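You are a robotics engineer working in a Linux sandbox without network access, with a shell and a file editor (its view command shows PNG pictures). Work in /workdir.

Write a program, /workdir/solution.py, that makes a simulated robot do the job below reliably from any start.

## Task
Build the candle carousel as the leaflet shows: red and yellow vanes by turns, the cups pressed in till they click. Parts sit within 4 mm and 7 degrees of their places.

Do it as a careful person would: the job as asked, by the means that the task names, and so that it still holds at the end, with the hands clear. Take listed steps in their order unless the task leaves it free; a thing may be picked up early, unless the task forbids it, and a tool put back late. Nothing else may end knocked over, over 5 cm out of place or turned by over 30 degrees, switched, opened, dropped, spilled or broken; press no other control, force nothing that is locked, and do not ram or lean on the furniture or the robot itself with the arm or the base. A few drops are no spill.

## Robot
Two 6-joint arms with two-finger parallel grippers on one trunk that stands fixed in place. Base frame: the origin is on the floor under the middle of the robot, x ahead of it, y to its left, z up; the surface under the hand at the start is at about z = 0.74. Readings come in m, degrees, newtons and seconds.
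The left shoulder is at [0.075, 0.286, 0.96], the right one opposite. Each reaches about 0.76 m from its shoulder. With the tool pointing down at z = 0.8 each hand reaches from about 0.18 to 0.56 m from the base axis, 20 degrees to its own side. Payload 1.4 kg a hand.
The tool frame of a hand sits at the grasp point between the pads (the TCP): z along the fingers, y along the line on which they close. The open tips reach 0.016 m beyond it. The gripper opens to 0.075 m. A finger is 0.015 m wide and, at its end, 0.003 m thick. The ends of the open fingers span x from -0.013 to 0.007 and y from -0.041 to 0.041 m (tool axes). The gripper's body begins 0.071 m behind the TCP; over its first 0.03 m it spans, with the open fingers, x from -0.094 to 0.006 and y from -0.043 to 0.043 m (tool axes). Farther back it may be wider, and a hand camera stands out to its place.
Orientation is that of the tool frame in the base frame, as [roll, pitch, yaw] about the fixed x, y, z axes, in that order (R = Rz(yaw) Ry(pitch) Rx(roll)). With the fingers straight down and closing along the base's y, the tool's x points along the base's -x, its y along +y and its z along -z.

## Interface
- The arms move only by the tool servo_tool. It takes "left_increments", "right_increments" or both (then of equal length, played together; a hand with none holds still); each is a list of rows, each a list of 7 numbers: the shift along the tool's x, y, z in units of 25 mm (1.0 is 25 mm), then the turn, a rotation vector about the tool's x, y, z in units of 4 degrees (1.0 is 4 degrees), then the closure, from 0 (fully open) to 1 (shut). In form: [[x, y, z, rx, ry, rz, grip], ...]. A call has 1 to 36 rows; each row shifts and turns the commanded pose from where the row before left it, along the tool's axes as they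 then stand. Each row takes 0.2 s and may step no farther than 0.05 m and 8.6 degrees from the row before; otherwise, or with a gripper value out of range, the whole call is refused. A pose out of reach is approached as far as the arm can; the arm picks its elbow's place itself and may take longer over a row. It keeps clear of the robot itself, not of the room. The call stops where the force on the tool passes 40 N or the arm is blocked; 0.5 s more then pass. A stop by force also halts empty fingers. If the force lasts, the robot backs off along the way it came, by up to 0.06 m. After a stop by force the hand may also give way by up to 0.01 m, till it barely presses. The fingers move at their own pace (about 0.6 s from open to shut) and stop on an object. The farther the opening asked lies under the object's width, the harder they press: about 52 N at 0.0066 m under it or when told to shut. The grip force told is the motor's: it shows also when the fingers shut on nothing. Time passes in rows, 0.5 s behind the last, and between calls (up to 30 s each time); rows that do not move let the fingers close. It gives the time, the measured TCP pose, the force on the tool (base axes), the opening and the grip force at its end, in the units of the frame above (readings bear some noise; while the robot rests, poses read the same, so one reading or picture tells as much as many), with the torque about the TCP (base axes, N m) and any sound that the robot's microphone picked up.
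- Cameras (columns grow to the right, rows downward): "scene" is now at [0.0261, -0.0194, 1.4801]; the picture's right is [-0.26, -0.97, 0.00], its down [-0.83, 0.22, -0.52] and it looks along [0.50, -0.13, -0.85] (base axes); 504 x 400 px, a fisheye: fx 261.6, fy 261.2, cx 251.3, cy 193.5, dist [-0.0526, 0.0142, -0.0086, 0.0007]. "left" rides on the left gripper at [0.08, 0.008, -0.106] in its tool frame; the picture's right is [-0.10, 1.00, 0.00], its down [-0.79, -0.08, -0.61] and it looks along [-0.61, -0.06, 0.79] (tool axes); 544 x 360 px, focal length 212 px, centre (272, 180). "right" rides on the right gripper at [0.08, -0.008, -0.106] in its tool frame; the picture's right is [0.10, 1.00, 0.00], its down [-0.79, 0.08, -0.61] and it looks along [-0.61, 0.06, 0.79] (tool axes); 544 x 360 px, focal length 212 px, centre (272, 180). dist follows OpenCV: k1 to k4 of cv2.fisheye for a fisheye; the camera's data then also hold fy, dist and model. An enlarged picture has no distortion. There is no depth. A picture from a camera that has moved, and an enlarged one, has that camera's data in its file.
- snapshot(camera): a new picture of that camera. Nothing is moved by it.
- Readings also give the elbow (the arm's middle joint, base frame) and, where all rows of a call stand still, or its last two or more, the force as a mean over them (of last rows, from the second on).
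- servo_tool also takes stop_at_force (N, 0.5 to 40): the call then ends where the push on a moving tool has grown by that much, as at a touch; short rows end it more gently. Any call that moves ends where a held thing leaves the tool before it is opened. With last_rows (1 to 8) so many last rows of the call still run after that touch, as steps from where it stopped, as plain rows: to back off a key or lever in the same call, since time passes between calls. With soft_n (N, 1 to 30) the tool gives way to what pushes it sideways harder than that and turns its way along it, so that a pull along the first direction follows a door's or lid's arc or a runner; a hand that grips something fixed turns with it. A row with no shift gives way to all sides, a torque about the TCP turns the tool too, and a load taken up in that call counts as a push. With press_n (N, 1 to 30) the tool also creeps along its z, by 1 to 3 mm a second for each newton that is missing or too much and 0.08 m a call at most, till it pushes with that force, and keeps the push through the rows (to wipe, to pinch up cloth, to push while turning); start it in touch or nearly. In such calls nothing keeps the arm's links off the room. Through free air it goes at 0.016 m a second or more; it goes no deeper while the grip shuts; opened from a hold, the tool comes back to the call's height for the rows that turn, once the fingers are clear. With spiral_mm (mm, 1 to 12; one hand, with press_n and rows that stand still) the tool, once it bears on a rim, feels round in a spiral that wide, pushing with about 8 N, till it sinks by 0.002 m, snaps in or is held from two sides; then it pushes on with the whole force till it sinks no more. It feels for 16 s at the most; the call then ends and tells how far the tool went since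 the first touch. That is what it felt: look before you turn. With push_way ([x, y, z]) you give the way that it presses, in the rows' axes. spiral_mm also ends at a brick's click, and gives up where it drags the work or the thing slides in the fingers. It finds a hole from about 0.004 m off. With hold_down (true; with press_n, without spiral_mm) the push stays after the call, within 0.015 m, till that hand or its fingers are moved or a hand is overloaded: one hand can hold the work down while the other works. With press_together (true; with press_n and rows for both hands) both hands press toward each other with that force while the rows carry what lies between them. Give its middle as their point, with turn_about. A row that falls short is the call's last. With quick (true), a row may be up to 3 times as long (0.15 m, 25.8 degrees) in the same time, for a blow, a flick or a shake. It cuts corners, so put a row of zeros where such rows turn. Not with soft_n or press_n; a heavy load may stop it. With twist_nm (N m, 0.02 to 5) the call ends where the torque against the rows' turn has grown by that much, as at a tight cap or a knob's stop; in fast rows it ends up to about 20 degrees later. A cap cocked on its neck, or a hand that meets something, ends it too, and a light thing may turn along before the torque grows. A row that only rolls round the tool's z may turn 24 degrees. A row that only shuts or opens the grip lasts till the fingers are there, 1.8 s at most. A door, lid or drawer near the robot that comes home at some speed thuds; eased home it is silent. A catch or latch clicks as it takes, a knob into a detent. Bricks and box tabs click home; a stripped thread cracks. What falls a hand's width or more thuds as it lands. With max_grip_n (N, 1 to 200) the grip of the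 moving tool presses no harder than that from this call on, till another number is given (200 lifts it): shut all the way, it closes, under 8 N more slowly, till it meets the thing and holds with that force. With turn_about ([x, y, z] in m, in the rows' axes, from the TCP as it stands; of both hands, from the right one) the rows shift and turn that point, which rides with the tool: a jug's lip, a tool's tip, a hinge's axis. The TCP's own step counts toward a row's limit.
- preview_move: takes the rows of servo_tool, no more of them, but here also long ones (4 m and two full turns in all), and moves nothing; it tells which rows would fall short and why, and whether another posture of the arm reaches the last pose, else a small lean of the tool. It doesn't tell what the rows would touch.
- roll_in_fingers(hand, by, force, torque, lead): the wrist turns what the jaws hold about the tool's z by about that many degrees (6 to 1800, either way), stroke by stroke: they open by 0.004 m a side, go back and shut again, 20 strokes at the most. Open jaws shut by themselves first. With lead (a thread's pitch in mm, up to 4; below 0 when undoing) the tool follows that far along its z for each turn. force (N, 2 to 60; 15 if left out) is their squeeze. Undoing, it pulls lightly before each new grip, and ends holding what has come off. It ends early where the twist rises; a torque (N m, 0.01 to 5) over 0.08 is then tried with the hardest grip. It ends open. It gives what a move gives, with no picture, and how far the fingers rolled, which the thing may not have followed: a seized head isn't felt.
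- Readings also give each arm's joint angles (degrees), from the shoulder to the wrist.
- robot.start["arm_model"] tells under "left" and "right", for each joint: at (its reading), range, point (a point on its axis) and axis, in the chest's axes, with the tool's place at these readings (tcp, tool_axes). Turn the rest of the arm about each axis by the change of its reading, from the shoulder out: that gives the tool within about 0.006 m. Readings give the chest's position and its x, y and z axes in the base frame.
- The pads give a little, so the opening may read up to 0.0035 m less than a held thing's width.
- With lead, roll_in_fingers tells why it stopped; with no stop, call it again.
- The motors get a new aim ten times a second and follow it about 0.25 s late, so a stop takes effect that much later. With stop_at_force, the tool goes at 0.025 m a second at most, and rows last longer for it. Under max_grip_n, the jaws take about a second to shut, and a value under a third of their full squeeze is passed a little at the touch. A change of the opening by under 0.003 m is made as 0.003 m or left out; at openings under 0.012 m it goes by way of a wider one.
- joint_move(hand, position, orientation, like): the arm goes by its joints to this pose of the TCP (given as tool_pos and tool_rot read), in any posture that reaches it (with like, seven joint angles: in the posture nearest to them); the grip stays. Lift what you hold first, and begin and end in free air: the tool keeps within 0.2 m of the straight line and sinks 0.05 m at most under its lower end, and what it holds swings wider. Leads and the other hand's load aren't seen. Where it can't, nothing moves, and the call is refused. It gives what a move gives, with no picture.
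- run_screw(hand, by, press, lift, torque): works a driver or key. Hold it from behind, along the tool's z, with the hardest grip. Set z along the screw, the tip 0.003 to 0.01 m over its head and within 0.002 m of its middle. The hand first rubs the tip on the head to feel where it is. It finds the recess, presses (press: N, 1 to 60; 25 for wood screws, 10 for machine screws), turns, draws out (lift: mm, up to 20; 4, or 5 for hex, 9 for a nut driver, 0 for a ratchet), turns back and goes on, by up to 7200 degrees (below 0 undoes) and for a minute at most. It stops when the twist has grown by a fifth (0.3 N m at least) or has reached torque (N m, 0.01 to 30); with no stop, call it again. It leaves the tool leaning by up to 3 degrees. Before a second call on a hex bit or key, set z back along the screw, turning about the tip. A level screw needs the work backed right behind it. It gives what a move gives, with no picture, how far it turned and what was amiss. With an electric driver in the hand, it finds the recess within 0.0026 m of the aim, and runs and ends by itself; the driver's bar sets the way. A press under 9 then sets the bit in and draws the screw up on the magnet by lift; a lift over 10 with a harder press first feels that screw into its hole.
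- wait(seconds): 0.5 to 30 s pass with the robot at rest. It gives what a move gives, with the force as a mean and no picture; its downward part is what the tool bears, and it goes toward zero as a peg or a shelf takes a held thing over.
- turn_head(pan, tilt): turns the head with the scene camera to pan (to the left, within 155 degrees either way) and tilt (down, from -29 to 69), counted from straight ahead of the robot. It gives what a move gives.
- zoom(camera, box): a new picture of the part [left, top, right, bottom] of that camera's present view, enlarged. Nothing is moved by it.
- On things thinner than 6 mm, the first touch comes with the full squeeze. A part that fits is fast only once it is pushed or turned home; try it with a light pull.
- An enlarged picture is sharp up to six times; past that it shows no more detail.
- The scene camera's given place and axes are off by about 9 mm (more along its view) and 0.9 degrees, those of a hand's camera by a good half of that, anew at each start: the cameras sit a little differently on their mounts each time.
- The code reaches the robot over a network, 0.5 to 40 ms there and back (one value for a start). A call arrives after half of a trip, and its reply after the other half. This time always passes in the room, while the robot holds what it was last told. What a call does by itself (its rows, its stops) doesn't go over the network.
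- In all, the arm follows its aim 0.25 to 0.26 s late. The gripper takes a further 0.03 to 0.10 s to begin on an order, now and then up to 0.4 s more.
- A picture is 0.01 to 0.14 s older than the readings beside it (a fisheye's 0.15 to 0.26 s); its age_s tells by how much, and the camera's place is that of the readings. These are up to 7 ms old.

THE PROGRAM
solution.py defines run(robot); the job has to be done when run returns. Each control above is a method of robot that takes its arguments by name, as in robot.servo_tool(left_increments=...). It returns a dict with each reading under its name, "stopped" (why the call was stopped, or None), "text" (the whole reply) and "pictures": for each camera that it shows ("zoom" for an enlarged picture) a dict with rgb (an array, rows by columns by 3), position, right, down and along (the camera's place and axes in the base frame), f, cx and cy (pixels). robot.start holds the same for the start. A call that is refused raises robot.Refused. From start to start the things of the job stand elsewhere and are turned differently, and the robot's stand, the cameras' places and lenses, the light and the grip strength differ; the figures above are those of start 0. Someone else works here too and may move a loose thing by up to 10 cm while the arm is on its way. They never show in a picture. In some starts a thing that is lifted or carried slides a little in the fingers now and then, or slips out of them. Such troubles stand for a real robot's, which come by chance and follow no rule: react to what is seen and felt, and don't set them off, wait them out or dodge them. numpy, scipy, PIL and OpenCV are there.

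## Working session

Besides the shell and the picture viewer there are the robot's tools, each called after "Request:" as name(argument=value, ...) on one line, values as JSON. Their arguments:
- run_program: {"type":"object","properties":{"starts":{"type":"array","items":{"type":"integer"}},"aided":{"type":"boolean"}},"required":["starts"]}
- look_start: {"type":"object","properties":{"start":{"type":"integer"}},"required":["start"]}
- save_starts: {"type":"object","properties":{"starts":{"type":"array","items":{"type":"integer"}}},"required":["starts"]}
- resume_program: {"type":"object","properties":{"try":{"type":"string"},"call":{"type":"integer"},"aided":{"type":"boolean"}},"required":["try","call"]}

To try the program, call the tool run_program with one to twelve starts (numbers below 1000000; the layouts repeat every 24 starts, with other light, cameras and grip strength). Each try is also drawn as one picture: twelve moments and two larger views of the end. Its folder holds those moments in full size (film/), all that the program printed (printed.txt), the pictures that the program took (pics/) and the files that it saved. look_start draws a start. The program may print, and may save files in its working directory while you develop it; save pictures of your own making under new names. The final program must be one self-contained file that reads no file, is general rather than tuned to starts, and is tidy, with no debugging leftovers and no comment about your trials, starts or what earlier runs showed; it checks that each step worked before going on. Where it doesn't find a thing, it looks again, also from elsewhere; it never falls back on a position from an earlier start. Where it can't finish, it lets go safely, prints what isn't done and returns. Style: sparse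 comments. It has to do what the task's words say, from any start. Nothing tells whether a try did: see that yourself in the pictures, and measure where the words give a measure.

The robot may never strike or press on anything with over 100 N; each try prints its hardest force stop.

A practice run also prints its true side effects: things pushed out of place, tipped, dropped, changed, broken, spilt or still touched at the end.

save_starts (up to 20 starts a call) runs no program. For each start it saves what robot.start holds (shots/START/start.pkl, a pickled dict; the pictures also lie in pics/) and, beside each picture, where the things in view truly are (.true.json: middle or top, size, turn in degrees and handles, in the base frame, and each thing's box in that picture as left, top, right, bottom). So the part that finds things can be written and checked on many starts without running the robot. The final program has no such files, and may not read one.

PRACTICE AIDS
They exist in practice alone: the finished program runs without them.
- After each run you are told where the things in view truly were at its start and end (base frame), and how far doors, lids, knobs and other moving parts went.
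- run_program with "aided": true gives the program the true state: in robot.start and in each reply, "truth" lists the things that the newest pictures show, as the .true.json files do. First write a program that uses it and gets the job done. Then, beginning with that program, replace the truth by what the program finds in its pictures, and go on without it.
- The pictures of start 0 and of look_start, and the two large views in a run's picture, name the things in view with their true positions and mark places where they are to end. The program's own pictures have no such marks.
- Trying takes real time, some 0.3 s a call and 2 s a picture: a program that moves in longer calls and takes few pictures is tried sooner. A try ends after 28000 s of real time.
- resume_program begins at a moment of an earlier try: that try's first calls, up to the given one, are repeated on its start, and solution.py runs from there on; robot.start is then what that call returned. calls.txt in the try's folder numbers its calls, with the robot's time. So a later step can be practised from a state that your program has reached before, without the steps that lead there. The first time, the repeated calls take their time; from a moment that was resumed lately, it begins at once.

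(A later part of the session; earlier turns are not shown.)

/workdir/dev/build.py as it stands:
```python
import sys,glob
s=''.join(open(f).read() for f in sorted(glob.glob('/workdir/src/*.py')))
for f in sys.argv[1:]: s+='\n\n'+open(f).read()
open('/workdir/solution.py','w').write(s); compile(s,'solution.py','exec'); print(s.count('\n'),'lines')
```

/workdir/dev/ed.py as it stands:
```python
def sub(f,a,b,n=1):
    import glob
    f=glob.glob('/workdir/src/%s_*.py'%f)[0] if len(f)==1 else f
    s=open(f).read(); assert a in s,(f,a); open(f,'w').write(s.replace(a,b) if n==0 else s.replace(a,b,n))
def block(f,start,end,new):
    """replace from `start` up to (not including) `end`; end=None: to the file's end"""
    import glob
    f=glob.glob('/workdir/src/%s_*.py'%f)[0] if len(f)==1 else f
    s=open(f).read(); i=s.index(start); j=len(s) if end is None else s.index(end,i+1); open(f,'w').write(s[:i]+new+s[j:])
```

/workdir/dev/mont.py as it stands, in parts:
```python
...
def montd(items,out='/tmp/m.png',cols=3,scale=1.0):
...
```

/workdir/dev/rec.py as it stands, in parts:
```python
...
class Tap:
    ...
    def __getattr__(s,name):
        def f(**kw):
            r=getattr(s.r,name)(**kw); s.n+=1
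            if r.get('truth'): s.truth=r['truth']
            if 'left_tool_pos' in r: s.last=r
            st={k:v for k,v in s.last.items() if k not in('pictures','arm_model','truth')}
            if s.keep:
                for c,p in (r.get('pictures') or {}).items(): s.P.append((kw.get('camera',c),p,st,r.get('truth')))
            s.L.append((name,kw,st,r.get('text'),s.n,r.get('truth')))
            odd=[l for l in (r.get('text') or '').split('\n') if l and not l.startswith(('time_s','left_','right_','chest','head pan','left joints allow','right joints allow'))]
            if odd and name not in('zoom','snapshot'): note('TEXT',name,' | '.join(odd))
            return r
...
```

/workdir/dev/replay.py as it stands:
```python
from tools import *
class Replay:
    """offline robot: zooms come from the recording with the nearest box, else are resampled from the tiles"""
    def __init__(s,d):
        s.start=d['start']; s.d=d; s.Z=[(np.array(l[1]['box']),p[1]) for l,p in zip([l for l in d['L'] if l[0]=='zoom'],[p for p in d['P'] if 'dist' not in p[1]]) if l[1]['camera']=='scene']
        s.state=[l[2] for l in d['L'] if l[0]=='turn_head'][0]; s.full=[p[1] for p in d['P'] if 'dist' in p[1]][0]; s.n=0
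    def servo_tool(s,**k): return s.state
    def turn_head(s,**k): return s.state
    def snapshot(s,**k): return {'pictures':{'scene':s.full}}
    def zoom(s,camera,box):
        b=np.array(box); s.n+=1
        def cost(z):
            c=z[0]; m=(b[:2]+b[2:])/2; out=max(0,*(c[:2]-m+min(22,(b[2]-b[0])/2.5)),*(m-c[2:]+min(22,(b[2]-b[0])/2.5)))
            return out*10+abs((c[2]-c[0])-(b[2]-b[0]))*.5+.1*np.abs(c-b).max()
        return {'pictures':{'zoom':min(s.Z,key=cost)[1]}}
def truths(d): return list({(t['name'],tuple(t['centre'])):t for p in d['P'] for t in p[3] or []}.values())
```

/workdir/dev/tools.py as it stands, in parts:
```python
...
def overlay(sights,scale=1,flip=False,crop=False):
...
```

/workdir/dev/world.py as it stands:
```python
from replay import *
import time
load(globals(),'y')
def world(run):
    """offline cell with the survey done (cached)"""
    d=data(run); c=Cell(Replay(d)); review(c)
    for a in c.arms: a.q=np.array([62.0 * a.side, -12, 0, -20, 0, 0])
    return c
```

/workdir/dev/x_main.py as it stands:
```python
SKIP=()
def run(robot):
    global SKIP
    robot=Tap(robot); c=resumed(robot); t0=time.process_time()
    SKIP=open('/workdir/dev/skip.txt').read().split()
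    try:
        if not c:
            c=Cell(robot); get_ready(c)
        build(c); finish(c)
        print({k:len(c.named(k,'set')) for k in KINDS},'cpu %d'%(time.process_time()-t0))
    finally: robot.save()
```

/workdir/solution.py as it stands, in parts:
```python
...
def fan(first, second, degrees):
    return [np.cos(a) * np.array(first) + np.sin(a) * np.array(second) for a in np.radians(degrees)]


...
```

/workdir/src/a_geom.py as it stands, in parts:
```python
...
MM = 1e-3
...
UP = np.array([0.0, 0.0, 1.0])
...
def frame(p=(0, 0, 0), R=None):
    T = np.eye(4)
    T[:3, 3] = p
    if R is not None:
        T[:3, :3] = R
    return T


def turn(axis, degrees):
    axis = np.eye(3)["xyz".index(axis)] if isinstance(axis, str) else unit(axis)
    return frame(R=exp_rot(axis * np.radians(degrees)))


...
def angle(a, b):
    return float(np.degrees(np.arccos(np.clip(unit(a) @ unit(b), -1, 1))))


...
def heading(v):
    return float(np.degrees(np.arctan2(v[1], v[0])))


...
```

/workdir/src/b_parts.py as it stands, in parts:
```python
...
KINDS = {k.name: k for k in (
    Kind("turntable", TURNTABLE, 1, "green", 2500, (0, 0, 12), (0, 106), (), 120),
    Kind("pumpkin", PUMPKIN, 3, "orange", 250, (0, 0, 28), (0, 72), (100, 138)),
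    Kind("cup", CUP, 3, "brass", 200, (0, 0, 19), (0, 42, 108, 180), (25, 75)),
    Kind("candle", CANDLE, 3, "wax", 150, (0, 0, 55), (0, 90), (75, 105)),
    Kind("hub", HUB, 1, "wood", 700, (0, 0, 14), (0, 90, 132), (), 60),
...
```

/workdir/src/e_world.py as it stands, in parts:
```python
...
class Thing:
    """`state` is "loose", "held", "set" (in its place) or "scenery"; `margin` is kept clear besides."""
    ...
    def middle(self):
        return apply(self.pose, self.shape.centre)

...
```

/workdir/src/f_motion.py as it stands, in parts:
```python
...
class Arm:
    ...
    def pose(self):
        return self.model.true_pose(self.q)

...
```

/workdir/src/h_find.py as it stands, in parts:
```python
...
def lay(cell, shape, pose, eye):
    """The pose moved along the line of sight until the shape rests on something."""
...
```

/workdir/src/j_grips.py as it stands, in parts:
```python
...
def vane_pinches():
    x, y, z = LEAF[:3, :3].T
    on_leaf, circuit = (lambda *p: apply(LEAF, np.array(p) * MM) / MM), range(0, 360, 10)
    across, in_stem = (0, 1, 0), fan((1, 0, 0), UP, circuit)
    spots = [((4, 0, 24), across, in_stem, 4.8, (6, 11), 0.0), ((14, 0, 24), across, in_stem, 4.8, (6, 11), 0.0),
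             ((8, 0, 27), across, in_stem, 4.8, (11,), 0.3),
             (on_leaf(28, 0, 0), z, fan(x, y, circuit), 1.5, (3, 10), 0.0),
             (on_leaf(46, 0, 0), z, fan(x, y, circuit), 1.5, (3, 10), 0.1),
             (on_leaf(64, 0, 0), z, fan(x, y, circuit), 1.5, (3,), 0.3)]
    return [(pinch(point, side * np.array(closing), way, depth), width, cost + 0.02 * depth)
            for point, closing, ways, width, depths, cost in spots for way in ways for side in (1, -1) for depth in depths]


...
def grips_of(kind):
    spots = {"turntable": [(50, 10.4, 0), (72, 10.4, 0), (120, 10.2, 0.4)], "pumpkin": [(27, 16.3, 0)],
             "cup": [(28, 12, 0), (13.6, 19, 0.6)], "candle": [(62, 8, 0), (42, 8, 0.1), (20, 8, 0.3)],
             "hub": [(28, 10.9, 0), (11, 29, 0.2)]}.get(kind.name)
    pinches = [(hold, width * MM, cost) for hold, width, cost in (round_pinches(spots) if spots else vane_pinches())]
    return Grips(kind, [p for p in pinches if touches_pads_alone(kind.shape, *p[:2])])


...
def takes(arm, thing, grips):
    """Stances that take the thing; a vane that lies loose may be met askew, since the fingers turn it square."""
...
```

```bash
cd /workdir/dev; cat > t_takes.py <<'E'
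from world import *
import world as W
W.note=lambda *a,**k:None
ims=[]
for run in sys.argv[1:]:
    c=world(run); o=[]
    for t in c.things:
        if t.kind:
            best=min([s.cost for a in c.arms for s in takes(a,t,grips_of(t.kind))],default=9.99)
            if best>1.6:
                r=min(np.linalg.norm((t.middle()-a.model.root[:3,3])[:2]) for a in c.arms)
                print(run,t.name,'cost %.2f'%best,'H' if t.holder else '',(t.middle()/MM).round(),'r %.2f'%r,'yaw %.0f tilt %.0f'%(heading(t.pose[:,0]),angle(t.pose[:3,2],UP)),'y.z %.2f'%t.pose[2,1])
                ims.append((run[-2:]+t.name+'%.1f'%best,cv2.resize(overlay([t.sight],scale=1),(300,300))))
montd(ims,cols=5)
E
OMP_NUM_THREADS=1 python3 t_takes.py 013_start{2,3,6,7,8,11} 014_start{1,4}
```

```text
013_start2 red vane cost 1.84  [556.0 498.0 755.0] r 0.53 yaw -113 tilt 78 y.z 0.97
013_start3 red vane cost 1.91  [502.0 573.0 747.0] r 0.52 yaw 161 tilt 43 y.z 0.66
013_start6 yellow vane cost 2.03  [ 772.0 -182.0  747.0] r 0.72 yaw 25 tilt 43 y.z 0.65
013_start7 yellow vane cost 9.99  [ 713.0 -255.0  748.0] r 0.65 yaw 70 tilt 43 y.z 0.65
013_start8 red vane cost 1.83  [ 722.0 -262.0  747.0] r 0.66 yaw 32 tilt 43 y.z 0.65
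013_start8 yellow vane cost 9.99  [ 701.0 -149.0  747.0] r 0.66 yaw 103 tilt 43 y.z 0.66
013_start11 yellow vane cost 9.99  [ 690.0 -343.0  747.0] r 0.63 yaw 121 tilt 43 y.z 0.66
```

View /tmp/m.png

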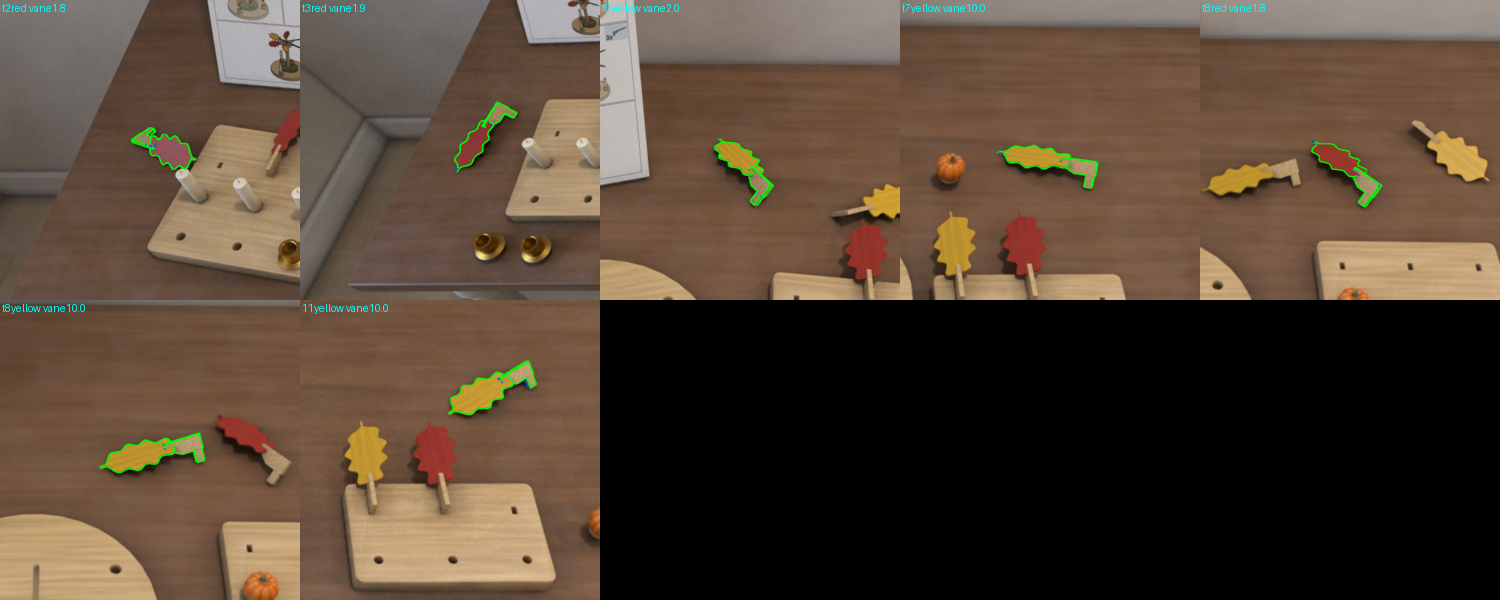

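```bash
cd /workdir/dev; cat > /tmp/e.py <<'E'
import sys; sys.path.insert(0,'/workdir/dev')
from ed import *
sub('j','''             (on_leaf(28, 0, 0), z,''','''             ((15, 0, 22.5), UP, fan((1, 0, 0), across, circuit), 16.7, (11, 12.5), 0.5),
             (on_leaf(28, 0, 0), z,''')
E
python3 /tmp/e.py; cat > t_map.py <<'E'
from world import *
import world as W
W.note=lambda *a,**k:None
c=world('013_start3'); c.things=[]; a=c.arms[1]; k=KINDS[sys.argv[1]]; g=grips_of(k); print(len(g.holds),(g.widths>.01).sum())
for roll,pitch in eval(sys.argv[2]):
  print('roll',roll,'   ',' '.join('%5d'%y for y in range(0,360,20)))
  for x in eval(sys.argv[3]):
    o=[]
    for yaw in range(0,360,20):
        spot=np.array([x,-.286,.75]); t=Thing(k.name,k.shape,lay(c,k.shape,frame(spot)@turn('z',yaw)@turn('y',pitch)@turn('x',roll)@frame(-k.shape.centre),spot+UP)); c.things=[t]
        s=min(takes(a,t,g),key=lambda s:s.cost,default=None)
        o.append('    -' if not s else '%3.1f%s%s'%(s.cost,{5:'s',2:'l',17:'e'}.get(round(s.width*1000+.01),' '),'*' if np.abs(s.tool@s.hold-t.pose).max()>.01 else ' '))
    print('   x %.2f '%x,' '.join(o))
E
OMP_NUM_THREADS=1 python3 t_map.py "red vane" "[(41,10.5),(53,6),(78,5)]" "(.4,.55,.68,.72,.76)" > /tmp/a.txt & OMP_NUM_THREADS=1 python3 t_takes.py 013_start{2,3,6,7,8,11} 014_start{1,4}; wait; cat /tmp/a.txt
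```

```text
013_start2 red vane cost 1.84  [556.0 498.0 755.0] r 0.53 yaw -113 tilt 78 y.z 0.97
013_start3 red vane cost 1.91  [502.0 573.0 747.0] r 0.52 yaw 161 tilt 43 y.z 0.66
013_start6 yellow vane cost 2.03  [ 772.0 -182.0  747.0] r 0.72 yaw 25 tilt 43 y.z 0.65
013_start7 yellow vane cost 2.20  [ 713.0 -255.0  748.0] r 0.65 yaw 70 tilt 43 y.z 0.65
013_start8 red vane cost 1.83  [ 722.0 -262.0  747.0] r 0.66 yaw 32 tilt 43 y.z 0.65
013_start8 yellow vane cost 2.36  [ 701.0 -149.0  747.0] r 0.66 yaw 103 tilt 43 y.z 0.66
013_start11 yellow vane cost 3.99  [ 690.0 -343.0  747.0] r 0.63 yaw 121 tilt 43 y.z 0.66
464 12
roll 41         0    20    40    60    80   100   120   140   160   180   200   220   240   260   280   300   320   340
   x 0.40  0.8s  0.8s  0.9s  1.1s  1.6s* 1.8s* 1.5s* 1.0s  0.9s  0.8s  0.8s  0.8s  0.8s  0.8s  0.9s  0.9s  0.8s  0.8s 
   x 0.55  0.8s  0.9s  0.9s  1.4s* 1.9s* 2.5e  1.9s* 1.4s* 0.9s  0.9s  0.8s  0.8s  0.8s  0.7s  0.8s  0.8s  0.8s  0.8s 
   x 0.68  0.9s  0.9s  1.4s* 2.2e  2.3e  2.5e  2.9e  2.8e  2.9e  1.1s  0.9s  0.9s  0.8s  0.8s  0.8s  0.8s  0.8s  0.8s 
   x 0.72  0.9s  0.9s  1.5s* 2.2e  2.3e  2.5e  2.9e  2.9e  3.8e      - 1.0s  0.9s  0.9s  0.9s  0.8s  0.8s  0.8s  0.8s 
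   x 0.76  0.9s  1.4s* 2.4s*     - 2.3e  2.5e  2.9e  3.5e      -     -     - 1.2s  1.0s  1.1s  1.0s  0.9s  0.9s  0.9s 
roll 53         0    20    40    60    80   100   120   140   160   180   200   220   240   260   280   300   320   340
   x 0.40  1.2s  1.4s  1.5s  2.2s* 2.3e* 2.4e* 1.6l  1.7l  1.4s  1.4s  1.2s  1.1s  1.1s  1.2s  1.4s  1.5s  1.2s  1.1s 
   x 0.55  1.2s  1.4s  1.6l  1.8l  2.3e  1.7l  1.6l  1.6l  1.5s  1.4s  1.3s  1.2s  1.1s  1.1s  1.1s  1.1s  1.1s  1.1s 
   x 0.68  1.4s  1.4s  1.5l  1.6l  1.6l  1.5l  1.6l  1.8l  2.7e* 2.5s* 1.4s  1.4s  1.3s  1.1s  1.1s  1.1s  1.1s  1.2s 
   x 0.72  1.4s  2.1s  1.6l  1.6l  1.6l  1.5l  1.7l  3.2l* 3.5e*     - 1.7s  1.4s  1.4s  1.2s  1.1s  1.1s  1.2s  1.3s 
   x 0.76  1.4s  2.3s* 1.8l  1.6l  1.6l  1.6l  3.1l*     -     -     -     - 1.6s  1.4s  1.4s  1.2s  1.2s  1.3s  1.4s 
roll 78         0    20    40    60    80   100   120   140   160   180   200   220   240   260   280   300   320   340
   x 0.40  0.8l  0.7l  0.7l  0.8l  0.8l  0.9l  0.8l  0.7l  0.7l  0.8l  0.8l  0.9l  1.1e  1.2e  1.2e  1.2e  0.9l  0.8l 
   x 0.55  0.8l  0.7l  0.7l  0.7l  0.7l  0.7l  0.7l  0.7l  0.7l  0.8l  0.8l  1.1l  1.2e  1.2s* 1.2s* 1.3s* 0.9l  0.8l 
   x 0.68  0.8l  0.8l  0.8l  0.7l  0.8l  0.7l  0.8l  0.8l  0.8l  0.8l  1.3l  1.2s* 1.2s* 1.1s* 1.1s* 1.2s* 1.1s* 1.1l 
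   x 0.72  0.9l  0.8l  0.8l  0.8l  0.8l  0.8l  0.8l  0.8l  0.8l  1.0l  1.6l* 1.2s* 1.2s* 1.2s* 1.1s* 1.1s* 1.1s* 1.1s*
   x 0.76  1.2s* 1.0l  0.9l  0.9l  1.3l* 1.1l  0.9l  0.9l  1.0l  1.6l* 2.5l* 1.7s* 1.2s* 1.2s* 1.2s* 1.1s* 1.1s* 1.1s*
```

```bash
cd /workdir/dev; export OMP_NUM_THREADS=1 OPENBLAS_NUM_THREADS=1
(python3 t_fake.py 013_start7 014_start1 2>&1 | cut -c1-170) > /tmp/a.txt 2>&1 & python3 t_fake.py 013_start11 013_start2 2>&1 | cut -c1-170 > /tmp/b.txt; wait; cat /tmp/a.txt /tmp/b.txt | grep "ROUTE.*vane\|TROUBLE\|LAY\|cpu\|Error\|File\|stop\|meet" | uniq
```

```text
  ROUTE red vane 0.95 loose right 0.64 [53.6 -2.4 28.6]  right 0.31 0 lean 61.43 61.51
  ROUTE red vane 2.87 loose left 1.09 [-1.5 -0.0 33.5] meet right 0.59 0 lean 29.00 70.96
  ROUTE red vane 2.36 loose left 1.20 [72.1 -2.5 28.7]  left 1.16 160 lean 63.46 60.01
  ROUTE red vane 2.20 loose left 1.20 [72.1 -2.5 28.7]  left 1.00 80 lean 63.46 60.01
  ROUTE red vane 1.76 loose left 1.19 [71.6 -2.4 28.6]  left 0.58 0 lean 64.51 61.51
  ROUTE yellow vane 1.41 loose right 0.64 [72.1 -2.5 28.7]  right 0.77 0 lean 60.06 60.01
  ROUTE yellow vane 2.93 loose left 1.23 [6.9 -0.0 32.4]  left 1.69 -60 lean 38.94 40.00
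  ROUTE yellow vane 2.46 loose left 1.23 [6.9 -0.0 32.4]  left 1.22 0 lean 38.94 40.00
  ROUTE yellow vane 4.16 loose right 2.20 [12.8 12.3 22.5] meet left 0.87 0 lean 47.50 90.00
013_start7 {'turntable': 1, 'pumpkin': 3, 'cup': 3, 'candle': 3, 'hub': 1, 'red vane': 3, 'yellow vane': 3} 534 calls 1015.0999999999997 s; cpu 59.12619972229004
  ROUTE red vane 1.85 loose left 0.64 [6.9 0.0 32.4]  left 1.21 0 lean 29.21 40.00
  ROUTE red vane 2.65 loose right 1.17 [2.5 0.0 36.5]  right 1.49 0 lean 27.71 30.00
  ROUTE red vane 3.10 loose left 1.06 [2.1 0.0 34.8] meet right 0.90 100 lean 9.15 70.96
  ROUTE red vane 2.72 loose left 1.06 [2.1 0.0 34.8] meet right 0.50 0 lean 9.15 70.96
  ROUTE yellow vane 1.33 loose right 0.65 [72.1 -2.5 28.7]  right 0.67 0 lean 60.48 60.01
  ROUTE yellow vane 2.67 loose right 1.32 [89.6 -2.4 28.6]  right 1.35 -100 lean 62.06 61.51
  ROUTE yellow vane 2.16 loose right 1.32 [89.6 -2.4 28.6]  right 0.84 0 lean 62.06 61.51
  ROUTE yellow vane 3.31 loose left 1.48 [6.9 0.0 32.4]  left 1.83 -140 lean 38.65 40.00
  ROUTE yellow vane 3.15 loose left 1.48 [6.9 0.0 32.4]  left 1.67 -60 lean 38.65 40.00
  ROUTE yellow vane 2.68 loose left 1.48 [6.9 0.0 32.4]  left 1.20 0 lean 38.65 40.00
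014_start1 {'turntable': 1, 'pumpkin': 3, 'cup': 3, 'candle': 3, 'hub': 1, 'red vane': 3, 'yellow vane': 3} 522 calls 974.2999999999993 s; cpu 55.53577733039856
  ROUTE red vane 0.98 loose right 0.67 [53.6 -2.4 28.6]  right 0.30 0 lean 62.01 61.51
  ROUTE red vane 2.86 loose left 0.98 [2.1 -0.0 34.8] meet right 0.65 0 lean 9.33 84.94
  ROUTE red vane 3.03 loose left 1.30 [6.9 0.0 32.4]  left 1.74 -100 lean 38.94 40.00
  ROUTE red vane 2.53 loose left 1.30 [6.9 0.0 32.4]  left 1.23 0 lean 38.94 40.00
  ROUTE yellow vane 1.68 loose right 0.77 [89.6 -2.4 28.6]  right 0.90 0 lean 61.19 61.51
  ROUTE yellow vane 2.98 loose left 1.28 [6.9 0.0 32.4]  left 1.70 -80 lean 38.88 40.00
  ROUTE yellow vane 2.47 loose left 1.28 [6.9 0.0 32.4]  left 1.19 0 lean 38.88 40.00
  ROUTE yellow vane 5.80 loose right 3.56 [21.3 10.8 22.5] meet left 0.95 60 lean 50.50 70.96
  ROUTE yellow vane 5.29 loose right 3.56 [21.3 10.8 22.5] meet left 0.51 0 lean 50.50 70.96
013_start11 {'turntable': 1, 'pumpkin': 3, 'cup': 3, 'candle': 3, 'hub': 1, 'red vane': 3, 'yellow vane': 3} 532 calls 987.6999999999994 s; cpu 65.58448767662048
  ROUTE red vane 0.98 loose right 0.70 [53.6 -2.4 28.6]  right 0.28 0 lean 62.18 61.51
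  ROUTE red vane 2.80 loose left 1.13 [2.5 0.0 36.5] meet right 0.42 0 lean 28.81 70.96
  ROUTE red vane 4.78 loose left 2.31 [92.5 2.0 26.0] meet right 1.00 120 lean 31.01 59.50
  ROUTE red vane 4.09 loose left 2.10 [23.0 9.6 22.5] meet right 0.71 0 lean 31.41 60.01
  ROUTE yellow vane 2.39 loose left 1.20 [8.5 -0.0 33.5]  left 1.18 0 lean 29.03 30.00
  ROUTE yellow vane 2.63 loose right 1.00 [6.9 0.0 32.4]  right 1.63 -40 lean 46.79 40.00
  ROUTE yellow vane 2.20 loose right 1.00 [6.9 0.0 32.4]  right 1.20 0 lean 46.79 40.00
  ROUTE yellow vane 3.30 loose right 1.45 [-5.5 0.0 29.5] meet left 0.58 0 lean 49.87 70.96
013_start2 {'turntable': 1, 'pumpkin': 3, 'cup': 3, 'candle': 3, 'hub': 1, 'red vane': 3, 'yellow vane': 3} 517 calls 964.5999999999995 s; cpu 101.5285496711731
```

```bash
cd /workdir; echo "" > dev/skip.txt; python3 dev/build.py dev/rec.py dev/x_main.py
```

```text
2706 lines
```

Request:
run_program(starts=[7,8,11,3], aided=true)

```text
start 7: the program crashed; ended at 2918 s after 2053 calls; force stops 0; side effects: cr vane2 is still touched; picture: runs/023_start7/film.png
truly, at the start (base frame, m): carousel base middle [0.514, 0.033, 0.789], turned -88.0 degrees; carousel turntable middle [0.388, -0.433, 0.836], turned 157.0 degrees; peg pumpkin middle [0.548, -0.431, 0.765], turned -2.0 degrees; slim candle middle [0.526, 0.403, 0.787], turned -116.0 degrees; peg pumpkin middle [0.687, -0.141, 0.765], turned 109.0 degrees; slim candle middle [0.494, 0.335, 0.787], turned -116.0 degrees; peg pumpkin middle [0.366, -0.246, 0.755], turned 176.0 degrees; slim candle middle [0.461, 0.268, 0.787], turned -116.0 degrees; fan hub middle [0.297, -0.195, 0.764], turned -149.0 degrees; red leaf vane middle [0.622, 0.356, 0.767], turned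 -26.0 degrees; yellow leaf vane middle [0.556, 0.221, 0.767], turned -26.0 degrees; red leaf vane middle [0.589, 0.288, 0.767], turned -26.0 degrees; yellow leaf vane middle [0.558, -0.136, 0.766], turned 1.0 degrees; red leaf vane middle [0.559, -0.211, 0.766], turned 1.0 degrees; yellow leaf vane middle [0.711, -0.259, 0.747], turned 69.0 degrees; candle cup middle [0.363, 0.521, 0.757], turned -174.0 degrees
truly, at the end (base frame, m): carousel base middle [0.514, 0.033, 0.789], turned -88.0 degrees; carousel turntable middle [0.514, 0.033, 0.862], turned -57.0 degrees; peg pumpkin middle [0.548, 0.056, 0.793], turned 177.0 degrees; slim candle middle [0.559, 0.118, 0.808], turned -135.0 degrees; peg pumpkin middle [0.516, -0.007, 0.793], turned -124.0 degrees; slim candle middle [0.418, 0.03, 0.808], turned -146.0 degrees; peg pumpkin middle [0.477, 0.052, 0.793], turned -59.0 degrees; slim candle middle [0.564, -0.049, 0.808], turned -53.0 degrees; fan hub middle [0.426, -0.297, 0.833], turned 149.0 degrees; red leaf vane middle [0.622, 0.356, 0.767], turned -26.0 degrees; yellow leaf vane middle [0.556, 0.221, 0.767], turned -26.0 degrees; red leaf vane middle [0.434, -0.368, 0.851], turned -86.0 degrees; yellow leaf vane middle [0.553, -0.137, 0.766], turned 2.0 degrees; red leaf vane middle [0.364, -0.259, 0.85], turned 149.0 degrees; yellow leaf vane middle [0.711, -0.259, 0.747], turned 69.0 degrees; candle cup middle [0.559, 0.118, 0.766], turned 60.0 degrees
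the pumpkin doesn't go into its place
the pumpkin doesn't go into its place
the cup doesn't go into its place
the cup doesn't go into its place
the cup doesn't go into its place
the cup doesn't go into its place
the cup doesn't go into its place
the cup doesn't go into its place
the cup doesn't go into its place
the cup doesn't go into its place
the cup doesn't go into its place
the candle doesn't show where it should
the candle doesn't show where it should
the candle doesn't show where it should
the red vane doesn't sit right
the hub doesn't show where it should
Traceback (most recent call last):
  File "solution.py", line 2704, in run
    build(c); finish(c)
    ~~~~~^^^
  File "solution.py", line 2559, in build
    recover(cell)
    ~~~~~~~^^^^^^
  File "solution.py", line 2544, in recover
    review(cell)
    ~~~~~~^^^^^^
  File "solution.py", line 1635, in review
    follow_carousel(cell, plan)
    ~~~~~~~~~~~~~~~^^^^^^^^^^^^
  File "solution.py", line 1620, in follow_carousel
    cell.forget(thing)
    ~~~~~~~~~~~^^^^^^^
  File "solution.py", line 1226, in forget
    self.things.remove(thing)
    ~~~~~~~~~~~~~~~~~~^^^^^^^
ValueError: list.remove(x): x not in list

start 8: the program ran to its end; ended at 1508 s after 1066 calls; force stops 0; side effects: none; picture: runs/023_start8/film.png
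truly, at the start (base frame, m): carousel base middle [0.487, -0.004, 0.789], turned -88.0 degrees; carousel turntable middle [0.38, -0.453, 0.836], turned -12.0 degrees; peg pumpkin middle [0.505, -0.225, 0.775], turned -90.0 degrees; slim candle middle [0.514, 0.337, 0.787], turned -84.0 degrees; peg pumpkin middle [0.404, -0.2, 0.765], turned -163.0 degrees; slim candle middle [0.522, 0.263, 0.787], turned -84.0 degrees; peg pumpkin middle [0.539, -0.452, 0.765], turned 108.0 degrees; slim candle middle [0.529, 0.188, 0.787], turned -84.0 degrees; fan hub middle [0.308, -0.237, 0.764], turned -118.0 degrees; red leaf vane middle [0.529, 0.479, 0.747], turned 27.0 degrees; yellow leaf vane middle [0.635, 0.199, 0.767], turned 6.0 degrees; red leaf vane middle [0.627, 0.274, 0.767], turned 6.0 degrees; yellow leaf vane middle [0.701, -0.135, 0.747], turned 104.0 degrees; red leaf vane middle [0.724, -0.247, 0.747], turned 33.0 degrees; yellow leaf vane middle [0.756, -0.388, 0.748], turned -137.0 degrees; candle cup middle [0.471, 0.383, 0.756], turned 62.0 degrees
truly, at the end (base frame, m): carousel base middle [0.487, -0.004, 0.789], turned -88.0 degrees; carousel turntable middle [0.488, -0.004, 0.862], turned 111.0 degrees; peg pumpkin middle [0.519, -0.03, 0.793], turned 30.0 degrees; slim candle middle [0.538, -0.086, 0.808], turned -128.0 degrees; peg pumpkin middle [0.494, 0.037, 0.793], turned -168.0 degrees; slim candle middle [0.391, -0.008, 0.808], turned 172.0 degrees; peg pumpkin middle [0.45, -0.019, 0.793], turned 136.0 degrees; slim candle middle [0.532, 0.08, 0.808], turned -132.0 degrees; fan hub middle [0.487, -0.004, 0.965], turned -68.0 degrees; red leaf vane middle [0.532, 0.054, 0.963], turned 52.0 degrees; yellow leaf vane middle [0.561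, -0.015, 0.963], turned -8.0 degrees; red leaf vane middle [0.515, -0.073, 0.963], turned -68.0 degrees; yellow leaf vane middle [0.795, -0.347, 0.75], turned 103.0 degrees; red leaf vane middle [0.414, 0.006, 0.963], turned 172.0 degrees; yellow leaf vane middle [0.442, -0.063, 0.963], turned -128.0 degrees; candle cup middle [0.391, -0.008, 0.766], turned -96.0 degrees
the fingers missed the yellow vane
the fingers missed the yellow vane
the right arm was stopped on its way (stopped in row 11 (right hand): the held thing left the tool; the commanded pose is now the measured one)
there is no way to bring the yellow vane to its place
there is no way to bring the yellow vane to its place
there is no way to bring the yellow vane to its place
there is no way to bring the yellow vane to its place
there is no way to bring the yellow vane to its place
there is no way to bring the yellow vane to its place
there is no way to bring the yellow vane to its place
there is no way to bring the yellow vane to its place
there is no way to bring the yellow vane to its place
there is no way to bring the yellow vane to its place
there is no way to bring the yellow vane to its place
there is no way to bring the yellow vane to its place
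there is no way to bring the yellow vane to its place
there is no way to bring the yellow vane to its place
there is no way to bring the yellow vane to its place
there is no way to bring the yellow vane to its place
there is no way to bring the yellow vane to its place
there is no way to bring the yellow vane to its place
there is no way to bring the yellow vane to its place
there is no way to bring the yellow vane to its place
{'turntable': 1, 'pumpkin': 3, 'cup': 3, 'candle': 3, 'hub': 1, 'red vane': 3, 'yellow vane': 2} cpu 228

start 11: the program ran to its end; ended at 2723 s after 1719 calls; force stops 0; side effects: none; picture: runs/023_start11/film.png
truly, at the start (base frame, m): carousel base middle [0.514, 0.038, 0.789], turned -64.0 degrees; carousel turntable middle [0.353, -0.458, 0.836], turned 83.0 degrees; peg pumpkin middle [0.311, -0.256, 0.765], turned -135.0 degrees; slim candle middle [0.421, 0.417, 0.787], turned -88.0 degrees; peg pumpkin middle [0.496, -0.413, 0.765], turned 177.0 degrees; slim candle middle [0.424, 0.342, 0.787], turned -88.0 degrees; peg pumpkin middle [0.376, -0.271, 0.765], turned 46.0 degrees; slim candle middle [0.426, 0.267, 0.787], turned -88.0 degrees; fan hub middle [0.377, -0.18, 0.764], turned -67.0 degrees; red leaf vane middle [0.528, 0.42, 0.767], turned 2.0 degrees; yellow leaf vane middle [0.532, 0.27, 0.767], turned 2.0 degrees; red leaf vane middle [0.53, 0.345, 0.767], turned 2.0 degrees; yellow leaf vane middle [0.569, -0.175, 0.766], turned 0.0 degrees; red leaf vane middle [0.569, -0.25, 0.766], turned 0.0 degrees; yellow leaf vane middle [0.69, -0.34, 0.747], turned 121.0 degrees; candle cup middle [0.324, 0.446, 0.756], turned -128.0 degrees
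truly, at the end (base frame, m): carousel base middle [0.514, 0.038, 0.789], turned -64.0 degrees; carousel turntable middle [0.515, 0.038, 0.862], turned 45.0 degrees; slim candle middle [0.52, 0.134, 0.808], turned -55.0 degrees; peg pumpkin middle [0.485, 0.067, 0.793], turned 133.0 degrees; slim candle middle [0.594, -0.015, 0.808], turned -29.0 degrees; peg pumpkin middle [0.504, -0.002, 0.793], turned 16.0 degrees; slim candle middle [0.428, -0.005, 0.808], turned 145.0 degrees; fan hub middle [0.515, 0.038, 0.965], turned -3.0 degrees; red leaf vane middle [0.441, 0.041, 0.963], turned 177.0 degrees; yellow leaf vane middle [0.481, 0.104, 0.963], turned 117.0 degrees; red leaf vane middle [0.555, 0.1, 0.963], turned 57.0 degrees; yellow leaf vane middle [0.589, 0.034, 0.963], turned -3.0 degrees; red leaf vane middle [0.549, -0.028, 0.963], turned -62.0 degrees; yellow leaf vane middle [0.475, -0.024, 0.963], turned -123.0 degrees; candle cup middle [0.594, -0.015, 0.766], turned 122.0 degrees; candle cup middle [0.428, -0.005, 0.766], turned -128.0 degrees
the pumpkin doesn't sit right
the hub isn't where it was
the hub doesn't go into its place
the hub doesn't sit right
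no clear way for the right arm
the yellow vane doesn't sit right
the yellow vane isn't where it was
no yellow vane is to be seen
no yellow vane is to be seen
no yellow vane is to be seen
no yellow vane is to be seen
no yellow vane is to be seen
no yellow vane is to be seen
no yellow vane is to be seen
no yellow vane is to be seen
no yellow vane is to be seen
no yellow vane is to be seen
there is no way to bring the pumpkin to its place
there is no way to bring the pumpkin to its place
there is no way to bring the pumpkin to its place
there is no way to bring the pumpkin to its place
there is no way to bring the pumpkin to its place
there is no way to bring the pumpkin to its place
there is no way to bring the pumpkin to its place
there is no way to bring the pumpkin to its place
{'turntable': 1, 'pumpkin': 2, 'cup': 3, 'candle': 3, 'hub': 1, 'red vane': 3, 'yellow vane': 2} cpu 348

start 3: the program ran to its end; ended at 1923 s after 1262 calls; force stops 0; side effects: none; picture: runs/023_start3/film.png
truly, at the start (base frame, m): carousel base middle [0.482, 0.086, 0.789], turned -59.0 degrees; carousel turntable middle [0.374, -0.323, 0.836], turned 85.0 degrees; peg pumpkin middle [0.718, -0.291, 0.765], turned 107.0 degrees; slim candle middle [0.452, 0.455, 0.787], turned -90.0 degrees; peg pumpkin middle [0.506, -0.361, 0.765], turned 105.0 degrees; slim candle middle [0.452, 0.38, 0.787], turned -90.0 degrees; peg pumpkin middle [0.397, -0.183, 0.765], turned -175.0 degrees; slim candle middle [0.452, 0.305, 0.787], turned -90.0 degrees; fan hub middle [0.319, -0.137, 0.764], turned 47.0 degrees; red leaf vane middle [0.505, 0.574, 0.747], turned 161.0 degrees; yellow leaf vane middle [0.558, 0.305, 0.767], turned 0.0 degrees; red leaf vane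 middle [0.558, 0.38, 0.767], turned 0.0 degrees; yellow leaf vane middle [0.619, -0.125, 0.766], turned 0.0 degrees; red leaf vane middle [0.619, -0.2, 0.766], turned 0.0 degrees; yellow leaf vane middle [0.638, -0.381, 0.747], turned 12.0 degrees; candle cup middle [0.328, 0.498, 0.757], turned -178.0 degrees
truly, at the end (base frame, m): carousel base middle [0.482, 0.086, 0.789], turned -59.0 degrees; carousel turntable middle [0.483, 0.086, 0.862], turned 53.0 degrees; peg pumpkin middle [0.477, 0.046, 0.793], turned 13.0 degrees; slim candle middle [0.481, 0.182, 0.808], turned -124.0 degrees; peg pumpkin middle [0.45, 0.111, 0.793], turned 4.0 degrees; slim candle middle [0.4, 0.037, 0.808], turned -127.0 degrees; peg pumpkin middle [0.52, 0.102, 0.793], turned 112.0 degrees; slim candle middle [0.566, 0.04, 0.808], turned -12.0 degrees; fan hub middle [0.483, 0.086, 0.965], turned -131.0 degrees; red leaf vane middle [0.507, 0.016, 0.963], turned -71.0 degrees; yellow leaf vane middle [0.459, 0.156, 0.963], turned 109.0 degrees; red leaf vane middle [0.41, 0.101, 0.963], turned 169.0 degrees; yellow leaf vane middle [0.434, 0.031, 0.963], turned -131.0 degrees; red leaf vane middle [0.532, 0.142, 0.963], turned 49.0 degrees; yellow leaf vane middle [0.556, 0.072, 0.963], turned -11.0 degrees; candle cup middle [0.481, 0.182, 0.766], turned 33.0 degrees
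the pumpkin isn't where it was
the hub doesn't sit right
the left arm was stopped on its way (stopped in row 2 (left hand): the held thing left the tool; the commanded pose is now the measured one)
the yellow vane isn't in the fingers
the yellow vane doesn't sit right
{'turntable': 1, 'pumpkin': 3, 'cup': 3, 'candle': 3, 'hub': 1, 'red vane': 3, 'yellow vane': 3} cpu 272
```

```bash
cd /workdir; grep "ROUTE\|TROUBLE\|final\|CRANK\|gone\|TEXT\|changed" runs/023_start7/log.txt | cut -c1-170 | grep -v " held " | head -70
```

```text
69 87/124 ROUTE turntable 1.31 loose right 0.65 [-1.4 -0.5 121.3]  right 0.66 0 lean 49.92 50.00
112 142/181 final 0.52 1.31 0.13 ([0.515, 0.034, 0.862], 0, -178.0, [0.766, 0.957])
119 152/193 ROUTE pumpkin 1.22 loose right 0.47 [-6.8 -1.2 32.8]  right 0.75 0 lean 50.05 50.04
155 202/254 final 0.22 0.73 0.39 ([0.516, -0.007, 0.793], 0, 58.0, [0.768, 0.818])
162 214/267 ROUTE pumpkin 1.55 loose right 0.74 [-4.4 -5.3 32.8]  right 0.82 0 lean 50.12 50.08
203 274/332 final 0.63 0.75 0.27 ([0.479, 0.053, 0.793], 0, 81.0, [0.768, 0.818])
210 287/349 ROUTE pumpkin 2.76 loose right 0.74 [-0.0 6.9 32.8]  right 2.02 100 lean 21.34 50.07
210 287/349 CRANK 100 80 left 0.89 pumpkin [0.50 0.09 0.81] 25.36
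227 322/389 ROUTE pumpkin 2.53 loose right 0.83 [-0.0 5.8 33.9]  right 1.71 0 lean 31.34 40.08
317 456/610 TROUBLE the pumpkin doesn't go into its place
326 470/638 CRANK 40 40 left 0.96 pumpkin [0.46 0.03 0.81] 30.77
421 609/840 TROUBLE the pumpkin doesn't go into its place
431 624/866 CRANK 20 20 left 1.06 pumpkin [0.49 -0.00 0.81] 26.57
475 689/958 final 0.72 0.74 1.25 ([0.473, 0.027, 0.793], 0, -24.0, [0.768, 0.818])
481 699/973 ROUTE cup 1.13 loose left 0.46 [-0.0 -4.5 35.8]  left 0.67 0 lean 29.94 30.00
520 752/1054 TEXT servo_tool heard: snap
527 760/1065 final 1.64 -0.20 0.18 ([0.559, 0.118, 0.766], 0, 61.0, [0.748, 0.783])
534 771/1081 ROUTE cup 1.19 loose left 0.51 [-0.8 -4.4 35.8]  left 0.69 0 lean 29.99 30.00
563 813/1146 TEXT servo_tool heard: snap
570 820/1158 final 2.44 -0.27 0.17 ([0.559, 0.118, 0.766], 0, 61.0, [0.748, 0.783])
577 832/1173 ROUTE cup 1.31 loose right 0.60 [1.2 -6.8 33.8]  right 0.71 0 lean 50.04 50.00
611 896/1272 TEXT servo_tool stops so far: 1 | stopped in row 5 (right hand): the arm was blocked; the commanded pose is now the measured one
612 897/1274 TEXT servo_tool stops so far: 1
613 899/1276 TEXT servo_tool stops so far: 1
614 900/1278 TEXT servo_tool stops so far: 1
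615 901/1280 TEXT servo_tool stops so far: 1
616 902/1282 TEXT servo_tool stops so far: 1
617 904/1284 TEXT servo_tool stops so far: 1
618 905/1285 TEXT servo_tool stops so far: 1
621 907/1290 TEXT servo_tool stops so far: 1
622 908/1292 TEXT servo_tool stops so far: 1
623 909/1293 TEXT servo_tool stops so far: 1
624 910/1294 TEXT servo_tool stops so far: 1
625 912/1296 TEXT servo_tool stops so far: 1
626 913/1297 TEXT servo_tool stops so far: 1
627 914/1299 TEXT servo_tool stops so far: 1
628 915/1300 TEXT servo_tool stops so far: 1
629 918/1306 TEXT servo_tool stops so far: 1
630 920/1309 TEXT servo_tool stops so far: 1
631 922/1312 TEXT servo_tool stops so far: 1
632 923/1315 TEXT servo_tool stops so far: 1
633 925/1317 TEXT servo_tool stops so far: 1
634 926/1319 TEXT servo_tool stops so far: 1
637 928/1323 TEXT servo_tool stops so far: 1
638 929/1324 TEXT servo_tool stops so far: 1
639 930/1325 TEXT servo_tool stops so far: 1
640 933/1331 TEXT servo_tool stops so far: 1
641 935/1334 TEXT servo_tool stops so far: 1
642 937/1339 TEXT servo_tool stops so far: 1
643 938/1342 TEXT servo_tool stops so far: 1
644 940/1344 TEXT servo_tool stops so far: 1
645 941/1346 TEXT servo_tool stops so far: 1
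648 943/1351 TEXT servo_tool stops so far: 1
649 944/1352 TEXT servo_tool stops so far: 1
650 946/1354 TEXT servo_tool stops so far: 1
651 947/1355 TEXT servo_tool stops so far: 1
652 948/1357 TEXT servo_tool stops so far: 1
653 949/1359 TEXT servo_tool stops so far: 1
654 950/1361 TEXT servo_tool stops so far: 1
655 954/1367 TEXT servo_tool stops so far: 1
656 955/1370 TEXT servo_tool stops so far: 1
657 957/1374 TEXT servo_tool stops so far: 1
658 958/1378 TEXT servo_tool stops so far: 1
659 960/1381 TEXT servo_tool stops so far: 1
660 961/1383 TEXT servo_tool stops so far: 1
663 963/1388 TEXT servo_tool stops so far: 1
664 964/1389 TEXT servo_tool stops so far: 1
665 965/1391 TEXT servo_tool stops so far: 1
666 966/1393 TEXT servo_tool stops so far: 1
667 968/1394 TEXT servo_tool stops so far: 1
```

```bash
cd /workdir; sed -i "s/'left joints allow','right joints allow'/'left joints allow','right joints allow','stops so far'/" dev/rec.py; cat > dev/lg.sh <<'E'
#!/bin/bash
# lg.sh run from to [pattern]
grep -v "stops so far: [0-9]*$" /workdir/runs/$1*/log.txt | awk -v a=$2 -v b=$3 '$1>=a && $1<=b' | grep "${4:-.}" | sed -E "s/ cam \[.*//; s/^([0-9]+) [0-9]+\/[0-9]+/\1/; s/'//g" | cut -c1-${W:-150}
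E
chmod +x dev/lg.sh; dev/lg.sh 023_start7 228 275; echo; dev/lg.sh 023_start7 578 630
```

```text
229 closer pumpkin 0.61 [1.8 -0.0 -0.2 0.4 0.4 2.1]
237 at grasp [-0.02 0.05 0.10 -0.12 0.73 -0.02]
238 closed pumpkin 30.80 32.60 21.50
242 load 0.40 [3.0 0.1 1.7 0.2 6.7 -0.6] 30.80
243 CHECKPOINT 243 
243 ROUTE pumpkin 1.54 held right 0.00 [0.0 5.2 34.1]  right 1.54 0 lean 31.99 33.40
245 over True 1.31 26.54 0.25
247 observe [turntable, pumpkin] [0.54 0.71 0.74 0.00] 0 [-0.0 -0.1 1.5 0.1 0.1 0.0] [0.34 0.78 0.06 0.87 0.14 0.68]
247 misfit 2.30 25.02 0.91
248 over True 0.82 16.83 0.37
250 observe [turntable, pumpkin] [0.56 0.72 0.72 0.00] 0 [-0.64 -0.18 0.45 0.09 -0.00 -0.88] [-0.17 -0.15 0.10 0.04 0.06 -0.11]
250 misfit 0.65 16.41 0.29
256 over True 0.56 13.94 0.43
257 enter 2.09 10.38 0.86 F [-0.1 1.0 1.4]
258 enter 1.62 10.63 0.64 F [-0.50 0.80 0.10]
259 rubbed 0.72 9.36 0.55 F [0.4 0.3 3.5]
260 rubbed 0.26 9.45 0.48 F [0.7 0.1 2.3]
267 over True 0.91 17.11 0.35
269 observe [turntable, pumpkin] [0.57 0.71 0.71 0.00] 0 [-0.40 0.67 0.11 0.03 -0.00 -0.06] [-0.05 0.31 0.02 0.35 0.06 0.16]
269 misfit 0.70 17.00 0.48
272 over True 0.41 12.04 0.14
273 enter 2.01 12.89 0.74 F [-0.50 -0.10 0.00]
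274 rubbed 1.72 9.38 0.49 F [-1.3 -1.8 2.2]
275 rubbed 1.01 8.78 0.49 F [-2.2 -2.6 2.4]

579 closer cup 0.54 [0.4 0.4 2.7 0.0 0.5 3.5]
588 at grasp [-1.1 -1.6 -4.4 0.4 -0.0 0.1]
589 closed cup 23.20 24.00 42.50
593 load 0.56 [-1.0 -0.1 1.7 1.1 1.0 0.9] 23.20
594 CHECKPOINT 594 
594 ROUTE cup 0.64 held right 0.00 [1.8 -9.2 33.9]  right 0.64 0 lean 49.54 51.00
596 over True 0.80 25.95 0.66
600 observe [base, cup] [0.78 0.54 0.81 0.55] 0 [1.1 -0.4 -0.5 -0.0 0.1 0.1] [0.3 0.1 0.3 0.4 -1.2 -0.1]
600 misfit 0.83 26.38 1.77
602 over True 1.35 17.08 0.53
604 observe [base, cup] [0.69 0.59 0.79 0.53] 0 [0.00 -0.02 0.05 -0.14 -0.20 0.17] [-0.04 0.03 -0.28 -0.01 0.13 0.01]
604 misfit 1.10 16.38 0.42
605 over True 0.59 11.93 0.27
606 enter 1.60 11.13 0.59 F [0.00 -0.30 0.10]
607 rubbed 1.26 7.54 0.15 F [0.00 0.00 0.70]
608 rubbed 1.13 1.06 0.21 F [1.8 0.6 -0.8]
609 down 0.25 1.49 0.20 F [-1.1 -1.9 1.0]
610 bear 9 2.29 -1.82 0.50 F [1.4 0.7 6.3]
611 TEXT servo_tool stops so far: 1 | stopped in row 5 (right hand): the arm was blocked; the commanded pose is now the measured one
611 bear 15 0.52 0.39 0.10 F [0.40 -0.90 1.00]
612 rest 0.43 0.72 0.20 F [0.60 0.90 0.90]
618 over True 0.45 17.26 0.32
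620 observe [base, cup] [0.69 0.57 0.78 0.53] 0 [0.20 -0.03 0.64 0.00 -0.09 -0.07] [0.25 -0.01 0.20 -0.01 -0.33 -0.28]
620 misfit 0.53 16.75 0.16
626 over True 0.52 14.06 0.33
627 enter 0.96 10.00 0.86 F [0.10 -0.50 0.60]
628 enter 0.46 8.22 0.13 F [-0.40 -0.50 0.50]
629 rubbed 1.15 4.08 0.27 F [0.70 -0.50 -0.40]
630 down 0.66 1.81 0.34 F [-1.8 -0.7 -0.3]
```

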